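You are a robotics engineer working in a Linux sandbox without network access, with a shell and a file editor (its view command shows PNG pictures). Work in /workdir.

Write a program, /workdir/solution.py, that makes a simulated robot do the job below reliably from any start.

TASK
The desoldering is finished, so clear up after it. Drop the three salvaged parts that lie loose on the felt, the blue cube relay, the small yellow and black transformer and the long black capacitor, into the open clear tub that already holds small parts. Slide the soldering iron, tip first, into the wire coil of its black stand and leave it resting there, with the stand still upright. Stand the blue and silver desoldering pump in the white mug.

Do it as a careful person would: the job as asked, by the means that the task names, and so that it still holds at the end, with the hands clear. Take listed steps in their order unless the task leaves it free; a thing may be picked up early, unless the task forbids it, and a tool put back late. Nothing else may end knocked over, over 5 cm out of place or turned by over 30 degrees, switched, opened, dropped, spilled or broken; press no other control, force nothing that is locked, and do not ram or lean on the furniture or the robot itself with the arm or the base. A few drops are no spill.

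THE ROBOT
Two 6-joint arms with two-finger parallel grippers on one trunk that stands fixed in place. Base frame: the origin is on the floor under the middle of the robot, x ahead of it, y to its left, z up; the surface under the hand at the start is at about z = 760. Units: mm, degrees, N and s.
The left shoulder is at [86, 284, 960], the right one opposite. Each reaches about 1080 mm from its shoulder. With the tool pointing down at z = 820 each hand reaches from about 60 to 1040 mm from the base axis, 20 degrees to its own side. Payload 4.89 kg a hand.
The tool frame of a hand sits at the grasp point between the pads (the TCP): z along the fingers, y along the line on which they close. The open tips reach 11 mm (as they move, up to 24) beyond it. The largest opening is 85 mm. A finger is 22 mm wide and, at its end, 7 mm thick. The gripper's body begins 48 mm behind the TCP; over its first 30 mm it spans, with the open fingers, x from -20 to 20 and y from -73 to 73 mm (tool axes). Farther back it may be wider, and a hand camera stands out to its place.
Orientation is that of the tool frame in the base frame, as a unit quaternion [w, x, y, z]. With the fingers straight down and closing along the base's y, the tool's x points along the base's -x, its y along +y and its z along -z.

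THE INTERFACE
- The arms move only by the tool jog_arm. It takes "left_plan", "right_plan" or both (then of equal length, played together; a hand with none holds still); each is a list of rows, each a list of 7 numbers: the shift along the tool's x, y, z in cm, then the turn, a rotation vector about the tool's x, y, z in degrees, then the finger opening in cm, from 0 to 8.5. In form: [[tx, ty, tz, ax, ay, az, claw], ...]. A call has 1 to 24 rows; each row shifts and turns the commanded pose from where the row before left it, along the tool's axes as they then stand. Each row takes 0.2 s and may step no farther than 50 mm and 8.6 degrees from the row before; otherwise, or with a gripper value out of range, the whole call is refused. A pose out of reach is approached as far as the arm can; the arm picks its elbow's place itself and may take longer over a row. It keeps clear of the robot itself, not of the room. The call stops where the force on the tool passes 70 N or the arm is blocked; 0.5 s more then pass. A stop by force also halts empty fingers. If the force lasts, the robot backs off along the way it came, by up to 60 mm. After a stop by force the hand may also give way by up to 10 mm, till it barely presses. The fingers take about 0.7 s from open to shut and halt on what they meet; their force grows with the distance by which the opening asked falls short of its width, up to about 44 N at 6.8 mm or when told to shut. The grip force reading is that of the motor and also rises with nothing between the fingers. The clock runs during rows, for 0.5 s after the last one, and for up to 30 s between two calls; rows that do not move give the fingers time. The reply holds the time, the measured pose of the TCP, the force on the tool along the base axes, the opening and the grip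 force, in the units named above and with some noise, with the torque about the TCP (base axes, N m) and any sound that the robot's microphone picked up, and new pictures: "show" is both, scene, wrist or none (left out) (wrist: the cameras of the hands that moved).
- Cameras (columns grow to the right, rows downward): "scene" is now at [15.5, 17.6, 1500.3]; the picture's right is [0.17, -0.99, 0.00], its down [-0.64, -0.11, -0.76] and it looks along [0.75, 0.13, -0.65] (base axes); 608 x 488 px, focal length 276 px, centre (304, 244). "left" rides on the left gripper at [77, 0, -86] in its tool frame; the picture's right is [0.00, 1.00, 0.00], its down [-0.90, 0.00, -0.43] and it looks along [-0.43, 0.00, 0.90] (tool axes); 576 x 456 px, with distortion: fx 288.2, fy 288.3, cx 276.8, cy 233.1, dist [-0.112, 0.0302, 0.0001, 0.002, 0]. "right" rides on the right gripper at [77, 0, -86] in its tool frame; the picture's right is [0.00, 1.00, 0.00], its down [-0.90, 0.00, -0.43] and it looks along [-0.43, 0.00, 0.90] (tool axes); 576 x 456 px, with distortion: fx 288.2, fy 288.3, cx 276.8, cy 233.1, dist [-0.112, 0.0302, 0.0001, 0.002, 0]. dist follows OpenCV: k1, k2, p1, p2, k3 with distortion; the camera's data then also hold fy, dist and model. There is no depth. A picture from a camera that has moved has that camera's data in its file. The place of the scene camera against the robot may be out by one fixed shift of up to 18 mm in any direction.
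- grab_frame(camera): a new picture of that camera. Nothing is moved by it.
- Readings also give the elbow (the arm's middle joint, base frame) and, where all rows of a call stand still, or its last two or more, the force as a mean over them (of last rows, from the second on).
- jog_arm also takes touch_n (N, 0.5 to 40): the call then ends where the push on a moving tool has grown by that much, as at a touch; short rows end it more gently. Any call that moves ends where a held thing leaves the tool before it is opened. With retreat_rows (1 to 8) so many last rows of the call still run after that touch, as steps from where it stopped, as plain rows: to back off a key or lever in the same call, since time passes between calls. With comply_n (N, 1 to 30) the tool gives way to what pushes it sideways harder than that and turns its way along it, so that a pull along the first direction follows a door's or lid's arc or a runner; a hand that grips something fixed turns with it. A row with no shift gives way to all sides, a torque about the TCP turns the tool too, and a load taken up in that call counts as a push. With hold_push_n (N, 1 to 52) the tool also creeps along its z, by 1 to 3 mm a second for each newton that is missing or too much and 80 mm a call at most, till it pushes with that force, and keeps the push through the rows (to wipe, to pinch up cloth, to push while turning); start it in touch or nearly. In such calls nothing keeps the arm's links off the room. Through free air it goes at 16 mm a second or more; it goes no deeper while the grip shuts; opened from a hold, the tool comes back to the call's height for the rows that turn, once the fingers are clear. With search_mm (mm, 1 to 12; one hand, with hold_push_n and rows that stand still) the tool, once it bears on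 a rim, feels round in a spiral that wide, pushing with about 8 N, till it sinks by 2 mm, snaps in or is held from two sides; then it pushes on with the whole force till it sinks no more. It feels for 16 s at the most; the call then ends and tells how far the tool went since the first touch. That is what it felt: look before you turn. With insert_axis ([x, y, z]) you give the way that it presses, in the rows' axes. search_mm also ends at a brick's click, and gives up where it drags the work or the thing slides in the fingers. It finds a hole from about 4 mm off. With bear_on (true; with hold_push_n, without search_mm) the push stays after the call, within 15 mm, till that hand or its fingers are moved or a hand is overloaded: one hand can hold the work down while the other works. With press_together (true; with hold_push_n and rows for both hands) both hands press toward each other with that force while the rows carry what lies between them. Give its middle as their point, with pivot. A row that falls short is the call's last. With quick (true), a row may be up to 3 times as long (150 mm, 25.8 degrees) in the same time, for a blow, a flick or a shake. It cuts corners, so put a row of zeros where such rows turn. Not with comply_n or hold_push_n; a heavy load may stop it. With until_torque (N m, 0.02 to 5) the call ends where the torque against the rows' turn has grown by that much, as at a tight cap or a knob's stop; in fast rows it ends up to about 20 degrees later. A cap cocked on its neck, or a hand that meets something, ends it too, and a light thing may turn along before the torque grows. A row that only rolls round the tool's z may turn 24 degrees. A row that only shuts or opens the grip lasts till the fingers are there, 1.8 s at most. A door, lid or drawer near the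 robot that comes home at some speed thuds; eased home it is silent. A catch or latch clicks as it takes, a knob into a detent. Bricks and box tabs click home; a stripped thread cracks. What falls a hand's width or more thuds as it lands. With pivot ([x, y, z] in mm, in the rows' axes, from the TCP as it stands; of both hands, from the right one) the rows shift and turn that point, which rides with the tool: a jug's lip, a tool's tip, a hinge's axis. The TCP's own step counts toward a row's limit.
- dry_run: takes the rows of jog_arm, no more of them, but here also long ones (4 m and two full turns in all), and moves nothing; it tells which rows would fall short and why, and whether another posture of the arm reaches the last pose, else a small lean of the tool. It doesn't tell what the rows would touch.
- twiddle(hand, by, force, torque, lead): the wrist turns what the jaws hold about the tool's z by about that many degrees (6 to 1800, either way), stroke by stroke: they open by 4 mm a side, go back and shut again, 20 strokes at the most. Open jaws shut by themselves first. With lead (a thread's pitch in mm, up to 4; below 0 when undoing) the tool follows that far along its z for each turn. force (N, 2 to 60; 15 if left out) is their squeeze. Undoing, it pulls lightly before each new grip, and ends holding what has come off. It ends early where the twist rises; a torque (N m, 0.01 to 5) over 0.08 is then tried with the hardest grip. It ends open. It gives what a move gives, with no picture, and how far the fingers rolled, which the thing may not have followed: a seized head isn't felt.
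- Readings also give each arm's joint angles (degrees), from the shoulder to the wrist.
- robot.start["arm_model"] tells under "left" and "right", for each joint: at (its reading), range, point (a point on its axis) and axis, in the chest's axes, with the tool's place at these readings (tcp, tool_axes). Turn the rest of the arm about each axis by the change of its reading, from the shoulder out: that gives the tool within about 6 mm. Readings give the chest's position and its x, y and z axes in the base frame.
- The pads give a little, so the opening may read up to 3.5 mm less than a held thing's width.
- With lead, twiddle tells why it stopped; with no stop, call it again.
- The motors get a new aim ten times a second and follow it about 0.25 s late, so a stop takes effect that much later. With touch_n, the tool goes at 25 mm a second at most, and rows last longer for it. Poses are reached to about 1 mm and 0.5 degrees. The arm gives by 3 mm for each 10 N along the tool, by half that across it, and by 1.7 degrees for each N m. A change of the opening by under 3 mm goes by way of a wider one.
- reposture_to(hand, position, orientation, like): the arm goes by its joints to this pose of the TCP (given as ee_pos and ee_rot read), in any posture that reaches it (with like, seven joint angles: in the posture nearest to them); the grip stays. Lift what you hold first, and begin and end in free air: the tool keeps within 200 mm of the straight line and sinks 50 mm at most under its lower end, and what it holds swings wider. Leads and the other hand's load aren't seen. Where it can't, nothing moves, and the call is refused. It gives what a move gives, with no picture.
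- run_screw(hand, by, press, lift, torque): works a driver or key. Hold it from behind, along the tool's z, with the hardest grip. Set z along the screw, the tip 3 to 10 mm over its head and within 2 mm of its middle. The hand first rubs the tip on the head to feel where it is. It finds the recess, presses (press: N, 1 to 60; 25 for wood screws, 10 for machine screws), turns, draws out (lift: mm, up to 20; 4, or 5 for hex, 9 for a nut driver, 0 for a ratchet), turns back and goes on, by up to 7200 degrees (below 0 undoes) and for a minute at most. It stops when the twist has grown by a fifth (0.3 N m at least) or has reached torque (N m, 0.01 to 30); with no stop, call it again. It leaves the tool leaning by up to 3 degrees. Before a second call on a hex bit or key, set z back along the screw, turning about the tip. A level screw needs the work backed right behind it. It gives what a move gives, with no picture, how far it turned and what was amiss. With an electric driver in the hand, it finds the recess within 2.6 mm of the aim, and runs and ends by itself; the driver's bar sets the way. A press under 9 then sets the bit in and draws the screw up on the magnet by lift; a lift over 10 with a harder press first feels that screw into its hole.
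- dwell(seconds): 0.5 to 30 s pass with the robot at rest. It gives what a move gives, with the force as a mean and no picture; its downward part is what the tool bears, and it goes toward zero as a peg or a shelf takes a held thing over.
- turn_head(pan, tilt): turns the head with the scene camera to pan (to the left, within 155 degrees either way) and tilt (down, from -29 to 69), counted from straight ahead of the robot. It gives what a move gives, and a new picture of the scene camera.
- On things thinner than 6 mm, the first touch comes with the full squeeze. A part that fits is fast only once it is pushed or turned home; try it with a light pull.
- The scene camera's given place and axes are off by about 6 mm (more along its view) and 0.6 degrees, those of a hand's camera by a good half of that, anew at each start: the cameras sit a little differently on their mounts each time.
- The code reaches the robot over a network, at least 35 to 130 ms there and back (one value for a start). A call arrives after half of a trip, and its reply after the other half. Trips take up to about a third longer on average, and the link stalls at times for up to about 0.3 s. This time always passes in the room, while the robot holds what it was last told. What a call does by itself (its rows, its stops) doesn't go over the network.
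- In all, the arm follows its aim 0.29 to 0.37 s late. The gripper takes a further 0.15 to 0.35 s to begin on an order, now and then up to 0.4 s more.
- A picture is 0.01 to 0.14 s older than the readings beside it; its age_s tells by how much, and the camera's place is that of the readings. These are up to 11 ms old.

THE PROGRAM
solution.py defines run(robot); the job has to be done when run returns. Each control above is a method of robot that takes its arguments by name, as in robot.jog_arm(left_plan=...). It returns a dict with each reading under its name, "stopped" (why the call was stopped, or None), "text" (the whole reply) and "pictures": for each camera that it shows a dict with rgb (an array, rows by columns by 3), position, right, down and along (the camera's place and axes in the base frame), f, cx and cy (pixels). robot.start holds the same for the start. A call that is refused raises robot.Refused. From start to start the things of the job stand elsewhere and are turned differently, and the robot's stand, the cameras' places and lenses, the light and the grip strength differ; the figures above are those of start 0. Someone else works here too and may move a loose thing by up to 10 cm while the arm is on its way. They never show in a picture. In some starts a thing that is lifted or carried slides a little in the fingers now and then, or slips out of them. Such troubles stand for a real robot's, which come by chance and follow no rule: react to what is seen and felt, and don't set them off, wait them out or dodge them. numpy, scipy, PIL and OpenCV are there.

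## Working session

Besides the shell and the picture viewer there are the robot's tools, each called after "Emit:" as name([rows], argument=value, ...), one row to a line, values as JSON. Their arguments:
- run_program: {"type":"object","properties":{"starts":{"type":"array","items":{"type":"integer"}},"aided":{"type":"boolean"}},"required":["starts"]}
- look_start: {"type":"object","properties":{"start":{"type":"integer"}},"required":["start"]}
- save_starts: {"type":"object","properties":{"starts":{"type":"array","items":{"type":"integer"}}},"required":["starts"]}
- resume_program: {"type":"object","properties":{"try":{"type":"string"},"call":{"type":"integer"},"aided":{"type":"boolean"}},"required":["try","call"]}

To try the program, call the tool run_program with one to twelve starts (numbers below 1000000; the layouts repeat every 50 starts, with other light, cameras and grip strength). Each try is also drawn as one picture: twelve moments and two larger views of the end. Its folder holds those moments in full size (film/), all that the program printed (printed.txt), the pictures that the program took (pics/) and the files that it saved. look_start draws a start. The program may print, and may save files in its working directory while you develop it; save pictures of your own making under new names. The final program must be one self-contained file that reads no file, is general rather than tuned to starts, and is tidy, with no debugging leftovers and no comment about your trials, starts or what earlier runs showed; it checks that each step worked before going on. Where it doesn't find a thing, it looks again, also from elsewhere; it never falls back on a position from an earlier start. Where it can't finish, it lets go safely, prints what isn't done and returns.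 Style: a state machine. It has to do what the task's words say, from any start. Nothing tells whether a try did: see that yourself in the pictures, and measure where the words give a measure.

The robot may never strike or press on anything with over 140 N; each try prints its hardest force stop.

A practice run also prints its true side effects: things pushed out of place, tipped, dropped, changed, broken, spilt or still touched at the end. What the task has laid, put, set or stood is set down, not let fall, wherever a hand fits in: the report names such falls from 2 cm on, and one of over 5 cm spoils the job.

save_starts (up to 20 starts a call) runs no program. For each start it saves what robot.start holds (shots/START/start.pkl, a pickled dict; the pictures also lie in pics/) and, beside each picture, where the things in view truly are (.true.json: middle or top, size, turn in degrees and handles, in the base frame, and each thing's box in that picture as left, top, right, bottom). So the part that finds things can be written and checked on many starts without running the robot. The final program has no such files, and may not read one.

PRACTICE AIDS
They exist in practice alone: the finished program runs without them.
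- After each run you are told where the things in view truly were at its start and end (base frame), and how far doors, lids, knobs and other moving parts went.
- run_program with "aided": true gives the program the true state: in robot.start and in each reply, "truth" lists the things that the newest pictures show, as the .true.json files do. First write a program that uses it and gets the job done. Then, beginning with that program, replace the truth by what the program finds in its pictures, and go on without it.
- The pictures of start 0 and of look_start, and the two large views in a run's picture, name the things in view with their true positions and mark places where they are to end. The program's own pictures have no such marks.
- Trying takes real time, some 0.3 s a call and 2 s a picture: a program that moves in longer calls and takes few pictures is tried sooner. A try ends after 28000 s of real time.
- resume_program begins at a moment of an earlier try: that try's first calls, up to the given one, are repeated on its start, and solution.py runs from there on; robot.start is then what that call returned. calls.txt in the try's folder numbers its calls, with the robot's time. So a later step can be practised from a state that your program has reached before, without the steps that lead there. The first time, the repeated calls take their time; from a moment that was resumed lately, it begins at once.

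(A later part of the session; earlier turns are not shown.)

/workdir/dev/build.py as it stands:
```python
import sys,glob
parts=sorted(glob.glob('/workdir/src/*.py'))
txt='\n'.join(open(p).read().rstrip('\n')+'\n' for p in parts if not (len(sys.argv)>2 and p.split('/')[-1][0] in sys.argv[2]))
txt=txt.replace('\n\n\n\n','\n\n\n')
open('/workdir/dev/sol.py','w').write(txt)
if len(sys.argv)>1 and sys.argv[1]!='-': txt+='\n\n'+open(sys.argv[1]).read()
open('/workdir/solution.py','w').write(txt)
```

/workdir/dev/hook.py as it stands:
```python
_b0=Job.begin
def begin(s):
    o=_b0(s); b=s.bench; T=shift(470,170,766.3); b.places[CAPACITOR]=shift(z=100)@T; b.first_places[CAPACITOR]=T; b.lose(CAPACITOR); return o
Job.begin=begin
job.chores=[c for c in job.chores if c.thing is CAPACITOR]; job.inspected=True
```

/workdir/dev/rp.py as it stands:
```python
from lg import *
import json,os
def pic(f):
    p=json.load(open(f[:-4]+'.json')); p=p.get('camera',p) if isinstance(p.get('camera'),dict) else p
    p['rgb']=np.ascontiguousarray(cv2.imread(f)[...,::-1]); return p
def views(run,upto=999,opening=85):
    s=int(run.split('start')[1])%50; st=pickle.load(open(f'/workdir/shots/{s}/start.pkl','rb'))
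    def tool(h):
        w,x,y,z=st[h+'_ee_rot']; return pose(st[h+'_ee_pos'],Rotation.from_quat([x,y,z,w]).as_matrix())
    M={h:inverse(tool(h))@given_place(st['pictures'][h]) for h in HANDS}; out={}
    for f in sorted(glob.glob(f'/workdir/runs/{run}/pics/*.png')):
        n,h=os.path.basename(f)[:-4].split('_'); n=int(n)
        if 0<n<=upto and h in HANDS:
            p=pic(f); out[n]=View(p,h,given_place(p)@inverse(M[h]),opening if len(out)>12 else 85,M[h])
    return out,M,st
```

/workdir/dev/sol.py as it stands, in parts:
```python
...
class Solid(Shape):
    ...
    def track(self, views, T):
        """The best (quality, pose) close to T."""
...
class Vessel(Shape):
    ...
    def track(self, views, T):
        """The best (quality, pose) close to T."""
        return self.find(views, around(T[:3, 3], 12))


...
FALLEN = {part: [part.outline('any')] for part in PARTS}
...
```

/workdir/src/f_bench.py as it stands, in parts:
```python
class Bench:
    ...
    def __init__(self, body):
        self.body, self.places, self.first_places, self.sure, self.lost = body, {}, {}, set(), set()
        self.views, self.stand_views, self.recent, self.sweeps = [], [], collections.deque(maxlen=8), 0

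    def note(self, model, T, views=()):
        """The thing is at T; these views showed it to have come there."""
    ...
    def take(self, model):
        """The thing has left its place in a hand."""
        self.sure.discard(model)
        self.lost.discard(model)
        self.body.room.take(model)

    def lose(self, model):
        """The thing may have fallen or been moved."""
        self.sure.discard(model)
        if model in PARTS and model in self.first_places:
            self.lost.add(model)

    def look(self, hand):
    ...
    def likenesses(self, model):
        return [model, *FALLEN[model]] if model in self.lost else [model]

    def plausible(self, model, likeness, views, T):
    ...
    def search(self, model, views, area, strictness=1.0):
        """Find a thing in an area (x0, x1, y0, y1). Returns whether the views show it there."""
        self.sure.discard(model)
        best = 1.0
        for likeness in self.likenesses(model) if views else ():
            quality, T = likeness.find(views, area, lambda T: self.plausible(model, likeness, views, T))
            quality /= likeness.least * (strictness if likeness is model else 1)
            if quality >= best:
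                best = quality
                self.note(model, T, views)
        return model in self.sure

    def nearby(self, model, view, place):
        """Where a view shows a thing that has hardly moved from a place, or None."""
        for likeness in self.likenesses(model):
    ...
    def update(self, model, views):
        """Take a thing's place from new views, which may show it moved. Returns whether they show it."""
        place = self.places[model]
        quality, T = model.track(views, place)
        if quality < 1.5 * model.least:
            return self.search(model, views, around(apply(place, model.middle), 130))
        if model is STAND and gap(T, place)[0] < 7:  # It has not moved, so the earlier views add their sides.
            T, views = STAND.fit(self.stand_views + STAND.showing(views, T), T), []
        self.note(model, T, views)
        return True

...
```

```bash
cd /workdir && cut -c1-170 runs/067_start424/trace.txt | head -70; cat runs/067_start424/printed.txt
```

```text
[   4|229.3|c0] BEGIN relay
[  71|329.4|c36]   find stand 0.85 [ 687.3  -35.6 -116.7] err [0.4 0.2 0.3] tilt 0
[  72|329.4|c36]   find tub 0.32 [690. 286.   0.] err [ 1. -1.  0.] tilt 0
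[  73|329.4|c36]   find mug 0.53 [880. 146.   0.] err [-1.6 -1.8  0. ] tilt 0
[  74|329.4|c36]   find iron 0.81 [ 542.2 -133.6  -93.5] err [-0.2  1.1  0.3  0.5] tilt 1
[  75|329.4|c36]   find pump 0.85 [426.2  73.8  -1.5] err [ 1.1 -0.   0.5 -0.5] tilt 1
[  75|329.4|c36]   find relay 0.29 [ 449.9 -476.   -14.4] err [-231.1 -762.   -16.4] tilt 90
[  76|329.4|c36]   find transformer 0.15 [ 883.5 -247.5   98.4] err [ 183.5 -541.5   57.4] tilt 0
[  77|329.4|c36]   find capacitor 0.42 [ 882.2 -215.4   95.7] err [ 417.2 -389.4   86.7] tilt 0
[  77|329.4|c36] RELOCATE capacitor
[  88|346.9|c39]   gaze left True [ 10.7  25.7 328.6]
[  89|346.9|c40]   find capacitor 0.00 None
[  89|346.9|c40]   find capacitor 0.27 [462.  168.6  60. ] err [ -3.   -5.4 -39. ] tilt 0
[  89|346.9|c40]   find capacitor 0.74 [465.  173.5   5.7] err [ 0.  -0.5 -0.3] tilt 0
[  89|346.9|c40] OVERLOOK capacitor
[  91|346.9|c40]   best_grip right [465.  173.5 786.5] yaw 6 pitch 0 roll 0
[ 100|363.8|c45]   gaze right True [ 10.3 -23.3 336.5]
[ 101|363.8|c46]   find mug 0.00 None
[ 101|363.8|c46]   find mug 0.00 None
[ 101|363.8|c46]   find tub 0.58 [689. 287.   0.] err [0. 0. 0.] tilt 0
[ 101|363.8|c46]   track stand 0.00
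[ 102|363.8|c46]   find stand 0.81 [689.5 -35.   63.6] err [   2.5    0.9 -179.4] tilt 0
[ 102|363.8|c46] APPROACH capacitor
[ 103|363.8|c46]   best_grip right [465.  173.5 786.5] yaw -174 pitch 0 roll 0
[ 108|371.3|c50]   find mug 0.00 None
[ 108|371.3|c50]   find mug 0.00 None
[ 108|371.3|c50]   find tub 0.00 None
[ 108|371.3|c50]   find tub 0.00 None
[ 108|371.3|c50]   track stand 0.00
[ 108|371.3|c50]   find stand 0.00 None
[ 108|371.3|c50]   track capacitor 0.40 err [7.2 0.6 4.6] tilt 0
[ 108|371.3|c50]   find capacitor 0.44 [475.2 175.1  11.4] err [10.2  1.1  2.4] tilt 0
[ 108|371.3|c50]   find capacitor 0.31 [483.  174.  162.7] err [18.   0.  63.7] tilt 0
[ 108|371.3|c50]   find capacitor 0.61 [465.4 173.8   1.7] err [ 0.4 -0.2 -0.3] tilt 0
[ 110|371.3|c50]   best_grip right [465.4 173.8 786.5] yaw -178 pitch 0 roll 0
[ 111|374.2|c51] GRASP capacitor
[ 113|375.8|c53]   track capacitor 0.58 err [ 6.1  0.1 -5. ] tilt 0
[ 114|375.8|c54]   jog right [472.1 173.3 786.3] F [ 0.6 -0.8 -0.3] w 28.2 
[ 115|378.3|c55]   track capacitor 0.79 err [ 5.5  0.5 -2.8] tilt 0
[ 117|381.3|c57]   set_claw right 0 -> 12.7
[ 118|382.9|c58] CARRY capacitor
[ 125|389.5|c61]   carry seat [684.6 278.6 805.4] z [ 1.   1.8 -9.8]
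[ 125|389.5|c61] ALIGN capacitor
[ 125|389.5|c62]   find tub 0.56 [689. 287.   0.] err [0. 0. 0.] tilt 0
[ 127|390.9|c63] LOWER capacitor
[ 130|390.9|c64]   jog right [681.6 278.  819.2] F [-0.3  0.2  0.4] w 12.7 
[ 133|394.1|c65]   jog right [683.5 278.9 811.6] F [-0.7  0.1  0.7] w 12.7 stopped in row 10 (right hand): the force on the tool changed by as much as was asked; the comm
[ 133|396.7|c65] RELEASE capacitor
[ 137|400.1|c67] VERIFY capacitor
[ 138|400.1|c68]   find tub 0.56 [689. 287.   0.] err [0. 0. 0.] tilt 0
[ 138|400.1|c68]   find capacitor 0.33 [652.4 349.6  64. ] err [-33.6  88.6 -10. ] tilt 42
[ 138|400.1|c68]   resting True
[ 138|400.1|c68] FINISH capacitor
[ 144|409.6|c71] END
```

```bash
cd /workdir && cat src/d_things.py; cat dev/t74.py
```

```text
# ---------------------------------------------------------------- finding things

def climb(score, steps, rounds=5):
    """The offsets from zero that maximise a score, by ever finer trial steps along each axis."""
    x = np.zeros(len(steps))
    best = score(x)
    for fineness in 0.5 ** np.arange(rounds):
        for _ in range(10):
            start = x
            for move in np.diag(steps) * fineness:
                for trial in (x + move, x - move):
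                    if (value := score(trial)) > best:
                        x, best = trial, value
                        break
            if x is start:
                break
            if (value := score(2 * x - start)) > best:
                x, best = 2 * x - start, value
    return x


def from_above(views, names, grid):
    """One map of the bench for each of these grades, and where it is known."""
    total, weight = 0, 1e-9
    for view in views:
        image = np.dstack([view.grade(name) for name in names])
        pixels = view.project(grid).astype(np.float32)
        sharpness = (300.0 / np.linalg.norm(grid - np.float32(view.eye), axis=-1)) ** 2
        share = cv2.remap(view.seen, pixels, None, cv2.INTER_LINEAR) * sharpness
        total = total + np.atleast_3d(cv2.remap(image, pixels, None, cv2.INTER_LINEAR)) * share[..., None]
        weight = weight + share
    return total / weight[..., None], weight > 0.01


def around(point, reach):
    return point[0] - reach, point[0] + reach, point[1] - reach, point[1] + reach


def rod(*profile):
    """Pieces of a round thing along x, from rows (from, to, radius there, radius here, colour)."""
    return [(np.vstack([ring(r0, a, 16), ring(r1, b, 16)])[:, [2, 0, 1]], colour) for a, b, r0, r1, colour in profile]


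class Shape:
    """What is known of a thing's looks, and of the room it takes."""
    cord_ends = NOTHING

    def showing(self, views, T, count=3):
        """The views that show a thing at T best."""
        def worth(view):
            points = apply(T, self.corners)
            share = view.sample(view.seen, points[None]).mean()
            return share ** 3 / np.linalg.norm(points.mean(0) - view.eye) if share > self.enough else 0
        return sorted((v for v in views if worth(v)), key=worth, reverse=True)[:count]


class Solid(Shape):
    """A thing's shape as convex pieces of known colour, to be laid over the pictures."""
    enough = 0.35

    def __init__(self, name, pieces, balls, rest, level, anchor, symmetry=360, plan=None, least=0.3, ground='felt'):
        self.name, self.pieces, self.least, self.ground = name, pieces, least, ground
        self.balls = self.footing = np.array(balls, float)
        self.rest, self.level, self.anchor, self.symmetry = rest, level, anchor, symmetry
        self.solids = [points for points, _ in pieces]
        self.corners = np.vstack(self.solids)
        self.middle = (self.corners.min(0) + self.corners.max(0)) / 2
        self.length = np.ptp(self.corners, axis=0).max()
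        self.probes = self.footprint(pieces[:plan])

    def outline(self, colour):
        """A likeness for the thing when it may lie on any side, so that only its size tells."""
        return Solid(self.name, [(self.corners, colour)], self.balls, self.rest, self.level, (colour, (0, 0)),
                     self.symmetry, least=0.5)

    def on_end(self, colour):
        """A likeness for a round thing that stands on its end."""
        return Solid(self.name, [(self.corners[:, ::-1], colour)], self.balls, self.length / 2, self.length / 2,
                     (colour, (0, 0)), symmetry=1, least=0.5)

    def footprint(self, pieces):
        """For each colour, points that have it when the thing lies on the felt and is seen from above."""
        labels = np.zeros((600, 600), np.uint8)
        names = [self.ground] + sorted({colour for _, colour in pieces})
        for points, colour in pieces:
            cv2.fillConvexPoly(labels, cv2.convexHull((points[:, :2] + 300).round().astype(np.int32)),
                               names.index(colour))
        away = ndimage.distance_transform_edt(labels == 0)
        areas = [(away > 5) & (away < 9)] + [labels == k for k in range(1, len(names))]
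        spots = [np.argwhere(area)[:, ::-1] - 300.0 for area in areas]
        spots[0] = spots[0][np.argsort(np.arctan2(*spots[0].T))]
        return {name: s[np.linspace(0, len(s) - 1, 48).astype(int)] for name, s in zip(names, spots)}

    def loneliness(self, sectors):
        """How free the thing lies, from the felt's share around it; small things must lie free all round."""
        return sectors.mean(-1) * (0.25 + 0.75 * sectors.min(-1) if self.length < 50 else 1)

    def candidates(self, views, area):
        """The likeliest poses on the felt inside an area (x0, x1, y0, y1), best first."""
        step, names = 2.0, list(self.probes)
        pad = self.length + 12
        grid = floor_grid(area[0] - pad, area[1] + pad, area[2] - pad, area[3] + pad, TABLE + self.level, step)
        maps, known = from_above(views, names, grid)
        maps[~known] = 0.45
        colour, point = self.anchor
        stride, edge = (1 if self.length < 50 else 2), int(pad / step)
        seeds = np.zeros(known.shape, bool)
        seeds[edge:-edge:stride, edge:-edge:stride] = True
        seeds = np.argwhere(seeds & known & (maps[..., names.index(colour)] > 0.3))
        found = []
        for yaw in np.arange(0, self.symmetry, min(15.0, 900 / self.length)):
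            spin, score = turn(z=yaw)[:2, :2], 1.0
            for k, name in enumerate(names):
                offsets = np.round((self.probes[name] - point) @ spin.T / step).astype(int)
                grades = maps[seeds[:, :1] + offsets[:, 0], seeds[:, 1:] + offsets[:, 1], k]
                score = score * (0.05 + (grades.mean(1) if k else self.loneliness(grades.reshape(-1, 16, 3).mean(2))))
            found += [(score[i], yaw, *grid[tuple(seeds[i])][:2]) for i in np.argsort(-score)[:150]]
        chosen = []
        for score, yaw, x, y in sorted(found, reverse=True):
            T = shift(x, y, TABLE + self.rest) @ turn(z=yaw) @ shift(-point[0], -point[1])
            if len(chosen) == 4 or score < 0.4 * max(found)[0]:
                break
            if all(self.apart(T, other) for other in chosen):
                chosen.append(T)
        return chosen

    def apart(self, A, B):
        distance = np.linalg.norm(apply(A, self.middle) - apply(B, self.middle))
        return distance > max(20, self.length / 3) or (self.symmetry == 360 and gap(A, B)[1] > 45)

    def overlay(self, view, T):
        """A function that paints the pieces at a pose near T, and the colour grades under that canvas."""
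        pixels = view.project(apply(T, self.corners))
        size = np.array(view.seen.shape[::-1])
        low = np.clip(pixels.min(0) - 30, 0, size - 2).astype(int)
        high = np.clip(pixels.max(0) + 30, low + 2, size).astype(int)
        zoom = int(np.clip(np.sqrt(150000 / np.prod(high - low)), 1, 4))

        def cut(image):
            return cv2.resize(image[low[1]:high[1], low[0]:high[0]], None, fx=zoom, fy=zoom)

        names = sorted({colour for _, colour in self.pieces})
        splits = np.cumsum([len(p) for p in self.solids])[:-1]
        centres = np.array([p.mean(0) for p in self.solids])
        seen = cut(view.seen)

        def paint(T):
            canvas = np.zeros(seen.shape, np.uint8)
            corners = ((view.project(apply(T, self.corners)) - low + 0.5) * zoom - 0.5) * 16
            corners = np.split(corners.round().astype(np.int32), splits)
            for k in np.argsort(-np.linalg.norm(apply(T, centres) - view.eye, axis=1)):
                cv2.fillConvexPoly(canvas, cv2.convexHull(corners[k]), 1 + names.index(self.pieces[k][1]), shift=4)
            return canvas

        return paint, seen, [cut(view.grade(n)) for n in [self.ground] + names], zoom

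    def fit(self, views, T, place=None, steps=None, stiffness=0.0):
        """The pose near T that covers the thing best; `place` turns offsets into poses."""
        if place is None:
            def place(x):
                return shift(x[0], x[1]) @ T @ shift(*self.middle) @ turn(z=x[2]) @ shift(*-self.middle)
            steps = (2, 2, 300 / self.length)
        layers = []
        for view in views:
            paint, seen, grades, zoom = self.overlay(view, T)
            layers.append((paint, [(2 * grade - 1) * seen / zoom ** 2 for grade in grades[1:]]))

        def score(x):
            total, U = -np.sum(stiffness * x * x), place(x)
            for paint, gains in layers:
                canvas = paint(U)
                for k, gain in enumerate(gains):
                    mask = cv2.compare(canvas, k + 1, cv2.CMP_EQ)
                    total += cv2.mean(gain, mask)[0] * cv2.countNonZero(mask)
            return total

        return place(climb(score, steps))

    def quality(self, views, T, alone=True):
        """From 0 to 1: how well the worst of the colours agrees, and whether felt lies around."""
        hits, areas, around = 0, 0, []
        for view in views:
            paint, seen, grades, zoom = self.overlay(view, T)
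            canvas = paint(T)
            masks = [canvas == k for k in range(1, len(grades))]
            hits = hits + np.array([(grade * seen)[mask].sum() for grade, mask in zip(grades[1:], masks)]) / zoom ** 2
            areas = areas + np.array([seen[mask].sum() for mask in masks]) / zoom ** 2
            away = cv2.distanceTransform((canvas == 0).astype(np.uint8), cv2.DIST_L2, 3) / zoom
            halo = (away > 2) & (away < 6)
            if halo.any():
                spots = np.argwhere(halo)
                sector = (np.arctan2(*(spots - spots.mean(0)).T) * 8 / np.pi % 16).astype(int) % 16
                felt, known = (np.bincount(sector, w[halo], 16) for w in (grades[0] * seen, seen))
                around.append(self.loneliness((felt + 1) / (known + 1)))
        return float(np.min(hits / (areas + 5)) * (np.mean(around or 0) if alone else 1))

    def find(self, views, area, allowed=lambda T: True):
        """The best (quality, pose) in the area."""
        results = [(0.0, None)]
        for T in filter(allowed, self.candidates(views, area)):
            best = self.showing(views, T)
            if best:
                T = self.fit(best, T)
                results.append((self.quality(best, T), T))
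        return max(results, key=lambda r: r[0])

    def track(self, views, T):
        """The best (quality, pose) close to T."""
        views = self.showing(views, T)
        if not views:
            return 0.0, None
        T = self.fit(views, T)
        return self.quality(views, T, alone=self.length > 50), T


class Tool(Solid):
    """A long round thing, which is also to be found while it is off the felt."""

    def __init__(self, name, profile, balls, rest, level, anchor):
        super().__init__(name, rod(*profile), balls, rest, level, anchor)
        self.outline = np.array([(s, np.interp(s, (a, b), (r0, r1))) for a, b, r0, r1, _ in profile
                                 for s in np.arange(a + 1, b - 1, 2.5) if r0 > 3]).T
        self.bands = np.array([(a[1], a[3], b[2]) for a, b in zip(profile, profile[1:]) if a[4] != b[4]])

    def fit_free(self, views, T):
        """The pose near T whose colours agree best, shifted and turned in any way."""
        def place(x):
            return T @ shift(*self.middle) @ shift(*x[:3]) @ turn(0, *x[3:]) @ shift(*-self.middle)
        return self.fit(views, T, place, (2, 1, 1, 1.5, 1), stiffness=1.0)

    def sharpness(self, view, poses, reach):
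        """For each pose, how much the picture changes within `reach` of the outline and the colour bands."""
        shade = np.log(cv2.GaussianBlur(view.rgb.astype(np.float32), (0, 0), 0.7) + 20)
        origin, axis = poses[:, None, :3, 3], poses[:, None, :3, 0]
        side = unit(np.cross(axis, origin - view.eye))
        facing = np.cross(axis, side)

        def change(*rows):
            points = [origin + s[:, None] * axis + (r * np.sin(a))[:, None] * side + (r * np.cos(a))[:, None] * facing
                      for s, r, a in rows]
            step = np.linalg.norm(view.sample(shade, points[0]) - view.sample(shade, points[1]), axis=-1)
            return np.tanh(2 * step) * view.sample(view.seen, points[0])

        s, r = self.outline
        edges = [change((s, r - reach, a), (s, r + reach, a)) for a in (np.pi / 2, -np.pi / 2)]
        s, before, after = np.repeat(self.bands, 9, axis=0).T
        a = np.tile(np.linspace(-0.9, 0.9, 9), len(self.bands))
        return np.sqrt(edges[0] * edges[1]).sum(1) + change((s - 2, before, a), (s + 2, after, a)).sum(1)

    def in_fingers(self, views, tool, hold, offsets):
        """The hold that agrees best with the edges. Between flat pads the thing can only slide and swivel."""
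        pads = shift(z=15)
        swivel = np.degrees(np.arctan2(-hold[2, 0], hold[0, 0]))
        hold = shift(hold[0, 3], 0, hold[2, 3]) @ turn(y=swivel) @ turn(x=0 if hold[1, 1] > 0 else 180)
        x = np.zeros(4)
        for ys, counts, fineness in ((offsets, (6, 6, 14), 1.0), ([0], (3, 3, 3), 0.3)):
            xs, zs, angles = (np.arange(-n, n + 1) * step * fineness for n, step in zip(counts, (2, 2, 1.2)))
            trials = x + box(xs, ys, zs, angles)
            holds = np.tile(pads, (len(trials), 1, 1))
            holds[:, :3, :3] = Rotation.from_rotvec(trials[:, 3:] * (0, 1, 0), degrees=True).as_matrix()
            holds[:, :3, 3] += trials[:, :3]
            holds = holds @ inverse(pads) @ hold
            score = sum(self.sharpness(view, tool @ holds, 0.6 + 0.7 * fineness) for view in views)
            best = np.argmax(score - 0.7 * np.linalg.norm(trials[:, [0, 2, 3]], axis=1))
            x = trials[best]
        return holds[best]


class Vessel(Shape):
    """An open round vessel, known by its light rim and by the colour inside it."""
    enough = 0.55

    def __init__(self, name, radius, height, lip, inside, least, balls):
        self.name, self.radius, self.height = name, radius, height
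        self.lip, self.inside, self.least = lip, inside, least
        self.balls, self.middle = np.array(balls, float), np.array([0, 0, height / 2])
        self.corners, self.footing = ring(radius, height), np.array([[0, 0, 0, radius - 2]])
        self.solids = [np.vstack([ring(radius + lip), ring(radius + lip, height)])]

    def find(self, views, area, allowed=lambda T: True):
        """The best (quality, pose) in the area."""
        step = 1.0 if area[1] - area[0] < 300 else 2.0
        edge = int(self.radius / step) + 8
        pad = edge * step
        grid = floor_grid(area[0] - pad, area[1] + pad, area[2] - pad, area[3] + pad, TABLE + self.height, step)
        angles = np.linspace(0, 2 * np.pi, 48, endpoint=False)
        total, count = 0, 0
        for view in views:
            pixels = view.project(grid).astype(np.float32)
            light, seen, inside = (cv2.remap(image, pixels, None, cv2.INTER_LINEAR) for image in
                                   (LIGHT_RANGE * view.grade('light'), view.seen, view.grade(self.inside)))
            for angle in angles:
                def at(image, radius):
                    r, c = (edge + int(round(radius * f(angle) / step)) for f in (np.cos, np.sin))
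                    return image[r:len(image) - 2 * edge + r, c:image.shape[1] - 2 * edge + c]
                sides = np.maximum(at(light, self.radius - self.lip) + 0.05 * (self.inside == 'felt'),
                                   at(light, self.radius + self.lip) + 0.1) - 0.1
                visible = at(seen, self.radius + self.lip) * at(seen, self.radius - self.lip)
                ridge = ramp(at(light, self.radius) - sides, 0.05, 0.4)
                total = total + visible * ridge * (0.3 + 0.7 * at(inside, self.radius - self.lip - 2))
                count = count + visible
        score = cv2.GaussianBlur(total / (count + 12), (0, 0), 0.7)
        r, c = np.unravel_index(np.argmax(score), score.shape)
        T = shift(*grid[r + edge, c + edge, :2], TABLE)
        return (float(score[r, c]), T) if allowed(T) and self.showing(views, T) else (0.0, None)

    def track(self, views, T):
        """The best (quality, pose) close to T."""
        return self.find(views, around(T[:3, 3], 12))


def wall(radii, heights, size, count):
    """Balls that stand for the wall of a round vessel."""
    return np.vstack([np.column_stack([ring(r, z, count), np.full(count, size)]) for r, z in zip(radii, heights)])


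RELAY = Solid('relay', [(box((-7.8, 7.8), (-7.6, 7.6), (0, 15)), 'blue')], [(0, 0, 7, 10)],
              rest=0, level=11, anchor=('blue', (0, 0)), symmetry=90, least=0.38, ground='dull')
TRANSFORMER = Solid('transformer', [(box((-8, 8), (-3.5, 3.5), (1, 14)), 'amber'),
                                    (box((-6, 6), (3.5, 6.5), (3, 12)), 'yellow'),
                                    (box((-6, 6), (-6.5, -3.5), (3, 12)), 'yellow')], [(0, 0, 7, 10)],
                    rest=0, level=10, anchor=('amber', (0, 0)), symmetry=180)
CAPACITOR = Solid('capacitor', rod((-16.5, 16.5, 6.3, 6.3, 'ink')), beads((-11, 0, 0), (11, 0, 0), 7, 3),
                  rest=6.3, level=7, anchor=('ink', (0, 0)), symmetry=180, least=0.52)
IRON = Tool('iron', [(0, 12, 0.7, 2, 'grey'), (12, 59, 3.8, 3.7, 'grey'), (59, 68, 7, 7, 'grey'),
                     (68, 86, 9, 10, 'black'), (86, 90, 11.3, 11.3, 'white'), (90, 104, 11, 9.2, 'black'),
                     (104, 142.5, 9.2, 9.5, 'black'), (142.5, 185, 9.6, 9.6, 'white'),
                     (185, 206.5, 9.6, 7.7, 'white'), (206.5, 244, 6.3, 4, 'black')],
            np.vstack([beads((4, 0, 0), (56, 0, 0), 5, 6), beads((72, 0, 0), (236, 0, 0), 11, 12)]),
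            rest=11.3, level=13, anchor=('white', (172, 0)))
IRON.cord_ends = np.array([[284.0, 0, 0, 3]])
PUMP = Tool('pump', [(0, 10, 1.7, 2.7, 'grey'), (10, 87, 9.8, 10, 'grey'), (87, 132, 10.5, 10.5, 'blue'),
                     (132, 156, 10.5, 10.5, 'any'), (156, 207, 10.5, 10.5, 'blue')],
            np.vstack([[(4, 0, 0, 4)], beads((20, 0, 0), (198, 0, 0), 11, 14)]),
            rest=10.5, level=12, anchor=('blue', (118, 0)))
# The coil's frame in the stand's: the origin in the mouth, x out of it along the coil.
COIL = shift(-12.5, 54.4, 107.5) @ turn(z=90) @ turn(y=-52)
STAND = Solid('stand', [(box((0, 67.5), (-39, 39), (0, 14)), 'coal'),
                        (np.vstack([box((-67.5, 4), (-39, 39), [0]), box([2], (-38.3, 38.3), [35]),
                                    box([-66.5], (-38.3, 38.3), [18])]), 'coal')]
              + [(apply(COIL, p), colour) for p, colour in rod((-16, 0, 15.5, 17.5, 'black'))],
              [(x, y, 8, 26) for x in (-46, 0, 46) for y in (-18, 18)]
              + list(moved(COIL, beads((-75, 0, 0), (-8, 0, 0), np.linspace(10, 19, 5), 5))),
              rest=0, level=18, anchor=('coal', (0, 0)), plan=2, least=0.45)
TUB = Vessel('tub', 50.3, 56, 4.0, 'felt', 0.12,
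             np.vstack([wall((50, 48, 46), (52, 36, 20), 4, 36), [(0, 0, -26, 40)]]))
MUG = Vessel('mug', 37.0, 95, 4.5, 'grey', 0.2,
             np.vstack([wall((36,) * 4, (90, 68, 46, 24), 6, 20), wall((62, 62), (66, 40), 16, 16)]))
PARTS = (RELAY, TRANSFORMER, CAPACITOR)
FALLEN = {part: [part.outline('any')] for part in PARTS}
FALLEN[CAPACITOR].append(CAPACITOR.on_end('ink'))
THINGS = (STAND, TUB, MUG, IRON, PUMP, *PARTS)
BENCH = (300, 1160, -580, 580)
from rp import *
VV,M,st=views('065_start424',200,85); V=list(VV.values())
M=calibrate(V[:12],M)
for v in V: v.correct(M[v.hand])
class B: room=Room()
B.room.carve(V[:12]); b=Bench(B); b.views=V[:12]
for m in THINGS: b.search(m,b.views,BENCH)
b.lose(CAPACITOR); b.take(RELAY); b.take(TRANSFORMER)
for ns in ([132],[135],[137],[132,135],[132,135,137],[143],[145],[148],[n for n in VV if 150<n<185],[121],[123]):
    vs=[VV[n] for n in ns]; out=[]
    for L in b.likenesses(CAPACITOR):
        q,T=L.find(vs,BENCH if len(ns)>5 else around((470,170),200),lambda T:b.plausible(CAPACITOR,L,vs,T)); out.append((round(q,2),None if T is None else T[:2,3].round(1).tolist()))
    print(ns,out)
```

```bash
cd /workdir && cat dev/ed.py && python - <<'E'
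p='src/f_bench.py'; s=open(p).read()
def sub(a,b):
    global s
    assert s.count(a)==1,(a,s.count(a)); s=s.replace(a,b)
sub("body, {}, {}, set(), set()","body, {}, {}, set(), {}")
sub("        self.lost.discard(model)\n","        self.lost.pop(model, None)\n")
sub("            self.lost.add(model)\n","            self.lost.setdefault(model, model)\n")
sub("""        return [model, *FALLEN[model]] if model in self.lost else [model]
""",'''        """What a thing may look like, beginning with what it was last seen as."""
        if model not in self.lost:
            return [model]
        return sorted([model, *FALLEN[model]], key=lambda likeness: likeness is not self.lost[model])
''')
sub("""                self.note(model, T, views)
        return model in self.sure
""","""                self.note(model, T, views)
                if model in self.lost:
                    self.lost[model] = likeness
        return model in self.sure
""")
sub("""        place = self.places[model]
        quality, T = model.track(views, place)
        if quality < 1.5 * model.least:
""","""        place = self.places[model]
        quality, T = model.track(views, place)
        if quality < 1.5 * model.least or model in self.lost:
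""")
open(p,'w').write(s)
E
python dev/build.py dev/trace.py
```

```text
def sub(p,*pairs):
    p=p if p[0]=='/' else '/workdir/src/'+p; s=open(p).read()
    for a,b in pairs:
        assert s.count(a)==1,(p,a,s.count(a)); s=s.replace(a,b)
    open(p,'w').write(s)
def cut(p,a,b,new):
    p=p if p[0]=='/' else '/workdir/src/'+p; s=open(p).read(); assert s.count(a)==1,(a,s.count(a)); i=s.index(a); j=s.index(b,i) if b else len(s)
    open(p,'w').write(s[:i]+new+s[j:])
```

```bash
cd /workdir/dev && python - <<'E'
from ed import *
sub('f_bench.py',("if quality < 1.5 * model.least or model in self.lost:","if quality < 1.5 * model.least or self.likenesses(model)[0] is not model:"))
E
cd .. && python dev/build.py dev/trace.py
```

```text
(no output)
```

Emit:
resume_program(try="065_start424", call=106, aided=true)

```text
start 424: the program ran to its end; ended at 411 s after 74 calls; force stops 0; side effects: none; picture: runs/068_start424/film.png
truly, at the start (base frame, mm): small yellow transformer middle [570.0, 180.0, 768.0], turned -90.0 degrees; clear parts tub middle [689.0, 287.0, 788.0], turned -56.0 degrees; blue relay middle [664.0, 136.0, 767.0], turned 44.0 degrees; long black capacitor middle [470.0, 170.0, 766.0], turned -90.0 degrees; soldering iron middle [535.0, -255.0, 771.0], turned -94.0 degrees; iron stand coil top [696.0, -27.0, 803.0], turned -117.0 degrees; blue desoldering pump middle [529.0, 71.0, 770.0], turned -1.0 degrees; mug middle [871.0, 132.0, 807.0], turned -124.0 degrees; soldering iron stand middle [699.0, -42.0, 818.0], turned -117.0 degrees; black speaker cabinet middle [611.0, 528.0, 945.0], turned -90.0 degrees; rosin lump middle [568.0, 300.0, 764.0], turned -90.0 degrees; desoldering pump release button middle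 [524.0, 71.0, 784.0], slid to -0.0 (shut 0.0, open 3.0); black transistor middle [674.0, 310.0, 766.0], turned -6.0 degrees; pale yellow disc capacitor middle [705.0, 272.0, 776.0], turned -37.0 degrees; black capacitor middle [690.0, 316.0, 770.0], turned 69.0 degrees; desoldering pump plunger middle [565.0, 70.0, 774.0], slid to 45.0 (shut 0.0, open 48.0)
truly, at the end (base frame, mm): small yellow transformer middle [719.0, 284.0, 770.0], turned 89.0 degrees; clear parts tub middle [689.0, 287.0, 788.0], turned -56.0 degrees; blue relay middle [681.0, 286.0, 771.0], turned 92.0 degrees; long black capacitor middle [687.0, 285.0, 796.0], turned -15.0 degrees; soldering iron middle [535.0, -255.0, 771.0], turned -94.0 degrees; iron stand coil top [696.0, -27.0, 803.0], turned -117.0 degrees; blue desoldering pump middle [529.0, 71.0, 770.0], turned -1.0 degrees; mug middle [871.0, 132.0, 807.0], turned -124.0 degrees; soldering iron stand middle [699.0, -42.0, 818.0], turned -117.0 degrees; black speaker cabinet middle [611.0, 528.0, 945.0], turned -90.0 degrees; penlight battery middle [450.0, -470.0, 767.0], turned -90.0 degrees; penlight battery middle [490.0, -470.0, 767.0], turned -82.0 degrees; soldering iron heat dial middle [531.0, -312.0, 780.0], turned to 150.0 degrees (shut 0.0, open 250.0)
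truly, parts that move: desoldering pump release button slides from 0 (shut) to 3 (open) mm: -0 at the start, -0 to -0 on the way, -0 at the end; desoldering pump plunger slides from 0 (shut) to 48 (open) mm: 45 at the start, 45 to 45 on the way, 45 at the end; soldering iron heat dial turns from 0 (shut) to 250 (open) degrees: 150 at the start, 150 to 150 on the way, 150 at the end; brass wool slides from 0 (shut) to 14 (open) mm: -0 at the start, -0 to -0 on the way, -0 at the end; tweezers leg turns from 0 (shut) to 5 (open) degrees: -0 at the start, -0 to -0 on the way, -0 at the end
```

```bash
cd /workdir && cut -c1-170 runs/068_start424/trace.txt | tail -24; python dev/build.py; awk 'length>120' solution.py; python -c "import solution"; rm -rf __pycache__; grep -c "_LOG\|pickle" solution.py; wc -l solution.py; cp solution.py dev/final_v4.py
```

```text
[ 116|371.3|c50]   track capacitor 0.40 err [6.8 0.1 3.5] tilt 0
[ 116|371.3|c50]   find capacitor 0.60 [465.5 173.4  -6.8] err [ 0.5 -0.6  0.2] tilt 0
[ 116|371.3|c50]   find capacitor 0.44 [475.6 174.8  -0.6] err [10.6  0.8 -9.6] tilt 0
[ 117|371.3|c50]   find capacitor 0.32 [488.  174.9   0. ] err [23.   0.9 81. ] tilt 0
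[ 118|371.3|c50]   best_grip right [465.5 173.4 786.5] yaw 173 pitch 0 roll 0
[ 120|374.8|c51] GRASP capacitor
[ 122|376.4|c53]   track capacitor 0.72 err [0.2 0.1 0.3] tilt 0
[ 124|376.4|c54]   jog right [465.3 173.2 785.8] F [ 0.3 -0.4  0.2] w 27.9 
[ 125|378.8|c55]   track capacitor 0.93 err [-0.1 -0.1 -0.1] tilt 0
[ 127|381.7|c57]   set_claw right 0 -> 12.2
[ 128|383.3|c58] CARRY capacitor
[ 136|390.3|c61]   carry seat [685.1 278.2 806. ] z [ 1.   1.8 -9.8]
[ 136|390.3|c61] ALIGN capacitor
[ 137|390.3|c62]   find tub 0.56 [689. 287.   0.] err [0. 0. 0.] tilt 0
[ 138|391.7|c63] LOWER capacitor
[ 141|391.7|c64]   jog right [683.  277.8 820.6] F [ 0.2  0.3 -0.4] w 12.2 
[ 144|394.7|c65]   jog right [684.  279.4 811.6] F [ 0.1 -1.   0.9] w 12.2 stopped in row 12 (right hand): the force on the tool changed by as much as was asked; the comm
[ 144|397.8|c65] RELEASE capacitor
[ 147|401.4|c67] VERIFY capacitor
[ 148|401.4|c68]   find tub 0.55 [689. 287.   0.] err [0. 0. 0.] tilt 0
[ 148|401.4|c68]   find capacitor 0.41 [846.4 157.8  64.1] err [ 159.4 -127.2  -10.9] tilt 0
[ 148|401.4|c68]   resting True
[ 148|401.4|c68] FINISH capacitor
[ 154|411.0|c71] END
0
1875 solution.py
```

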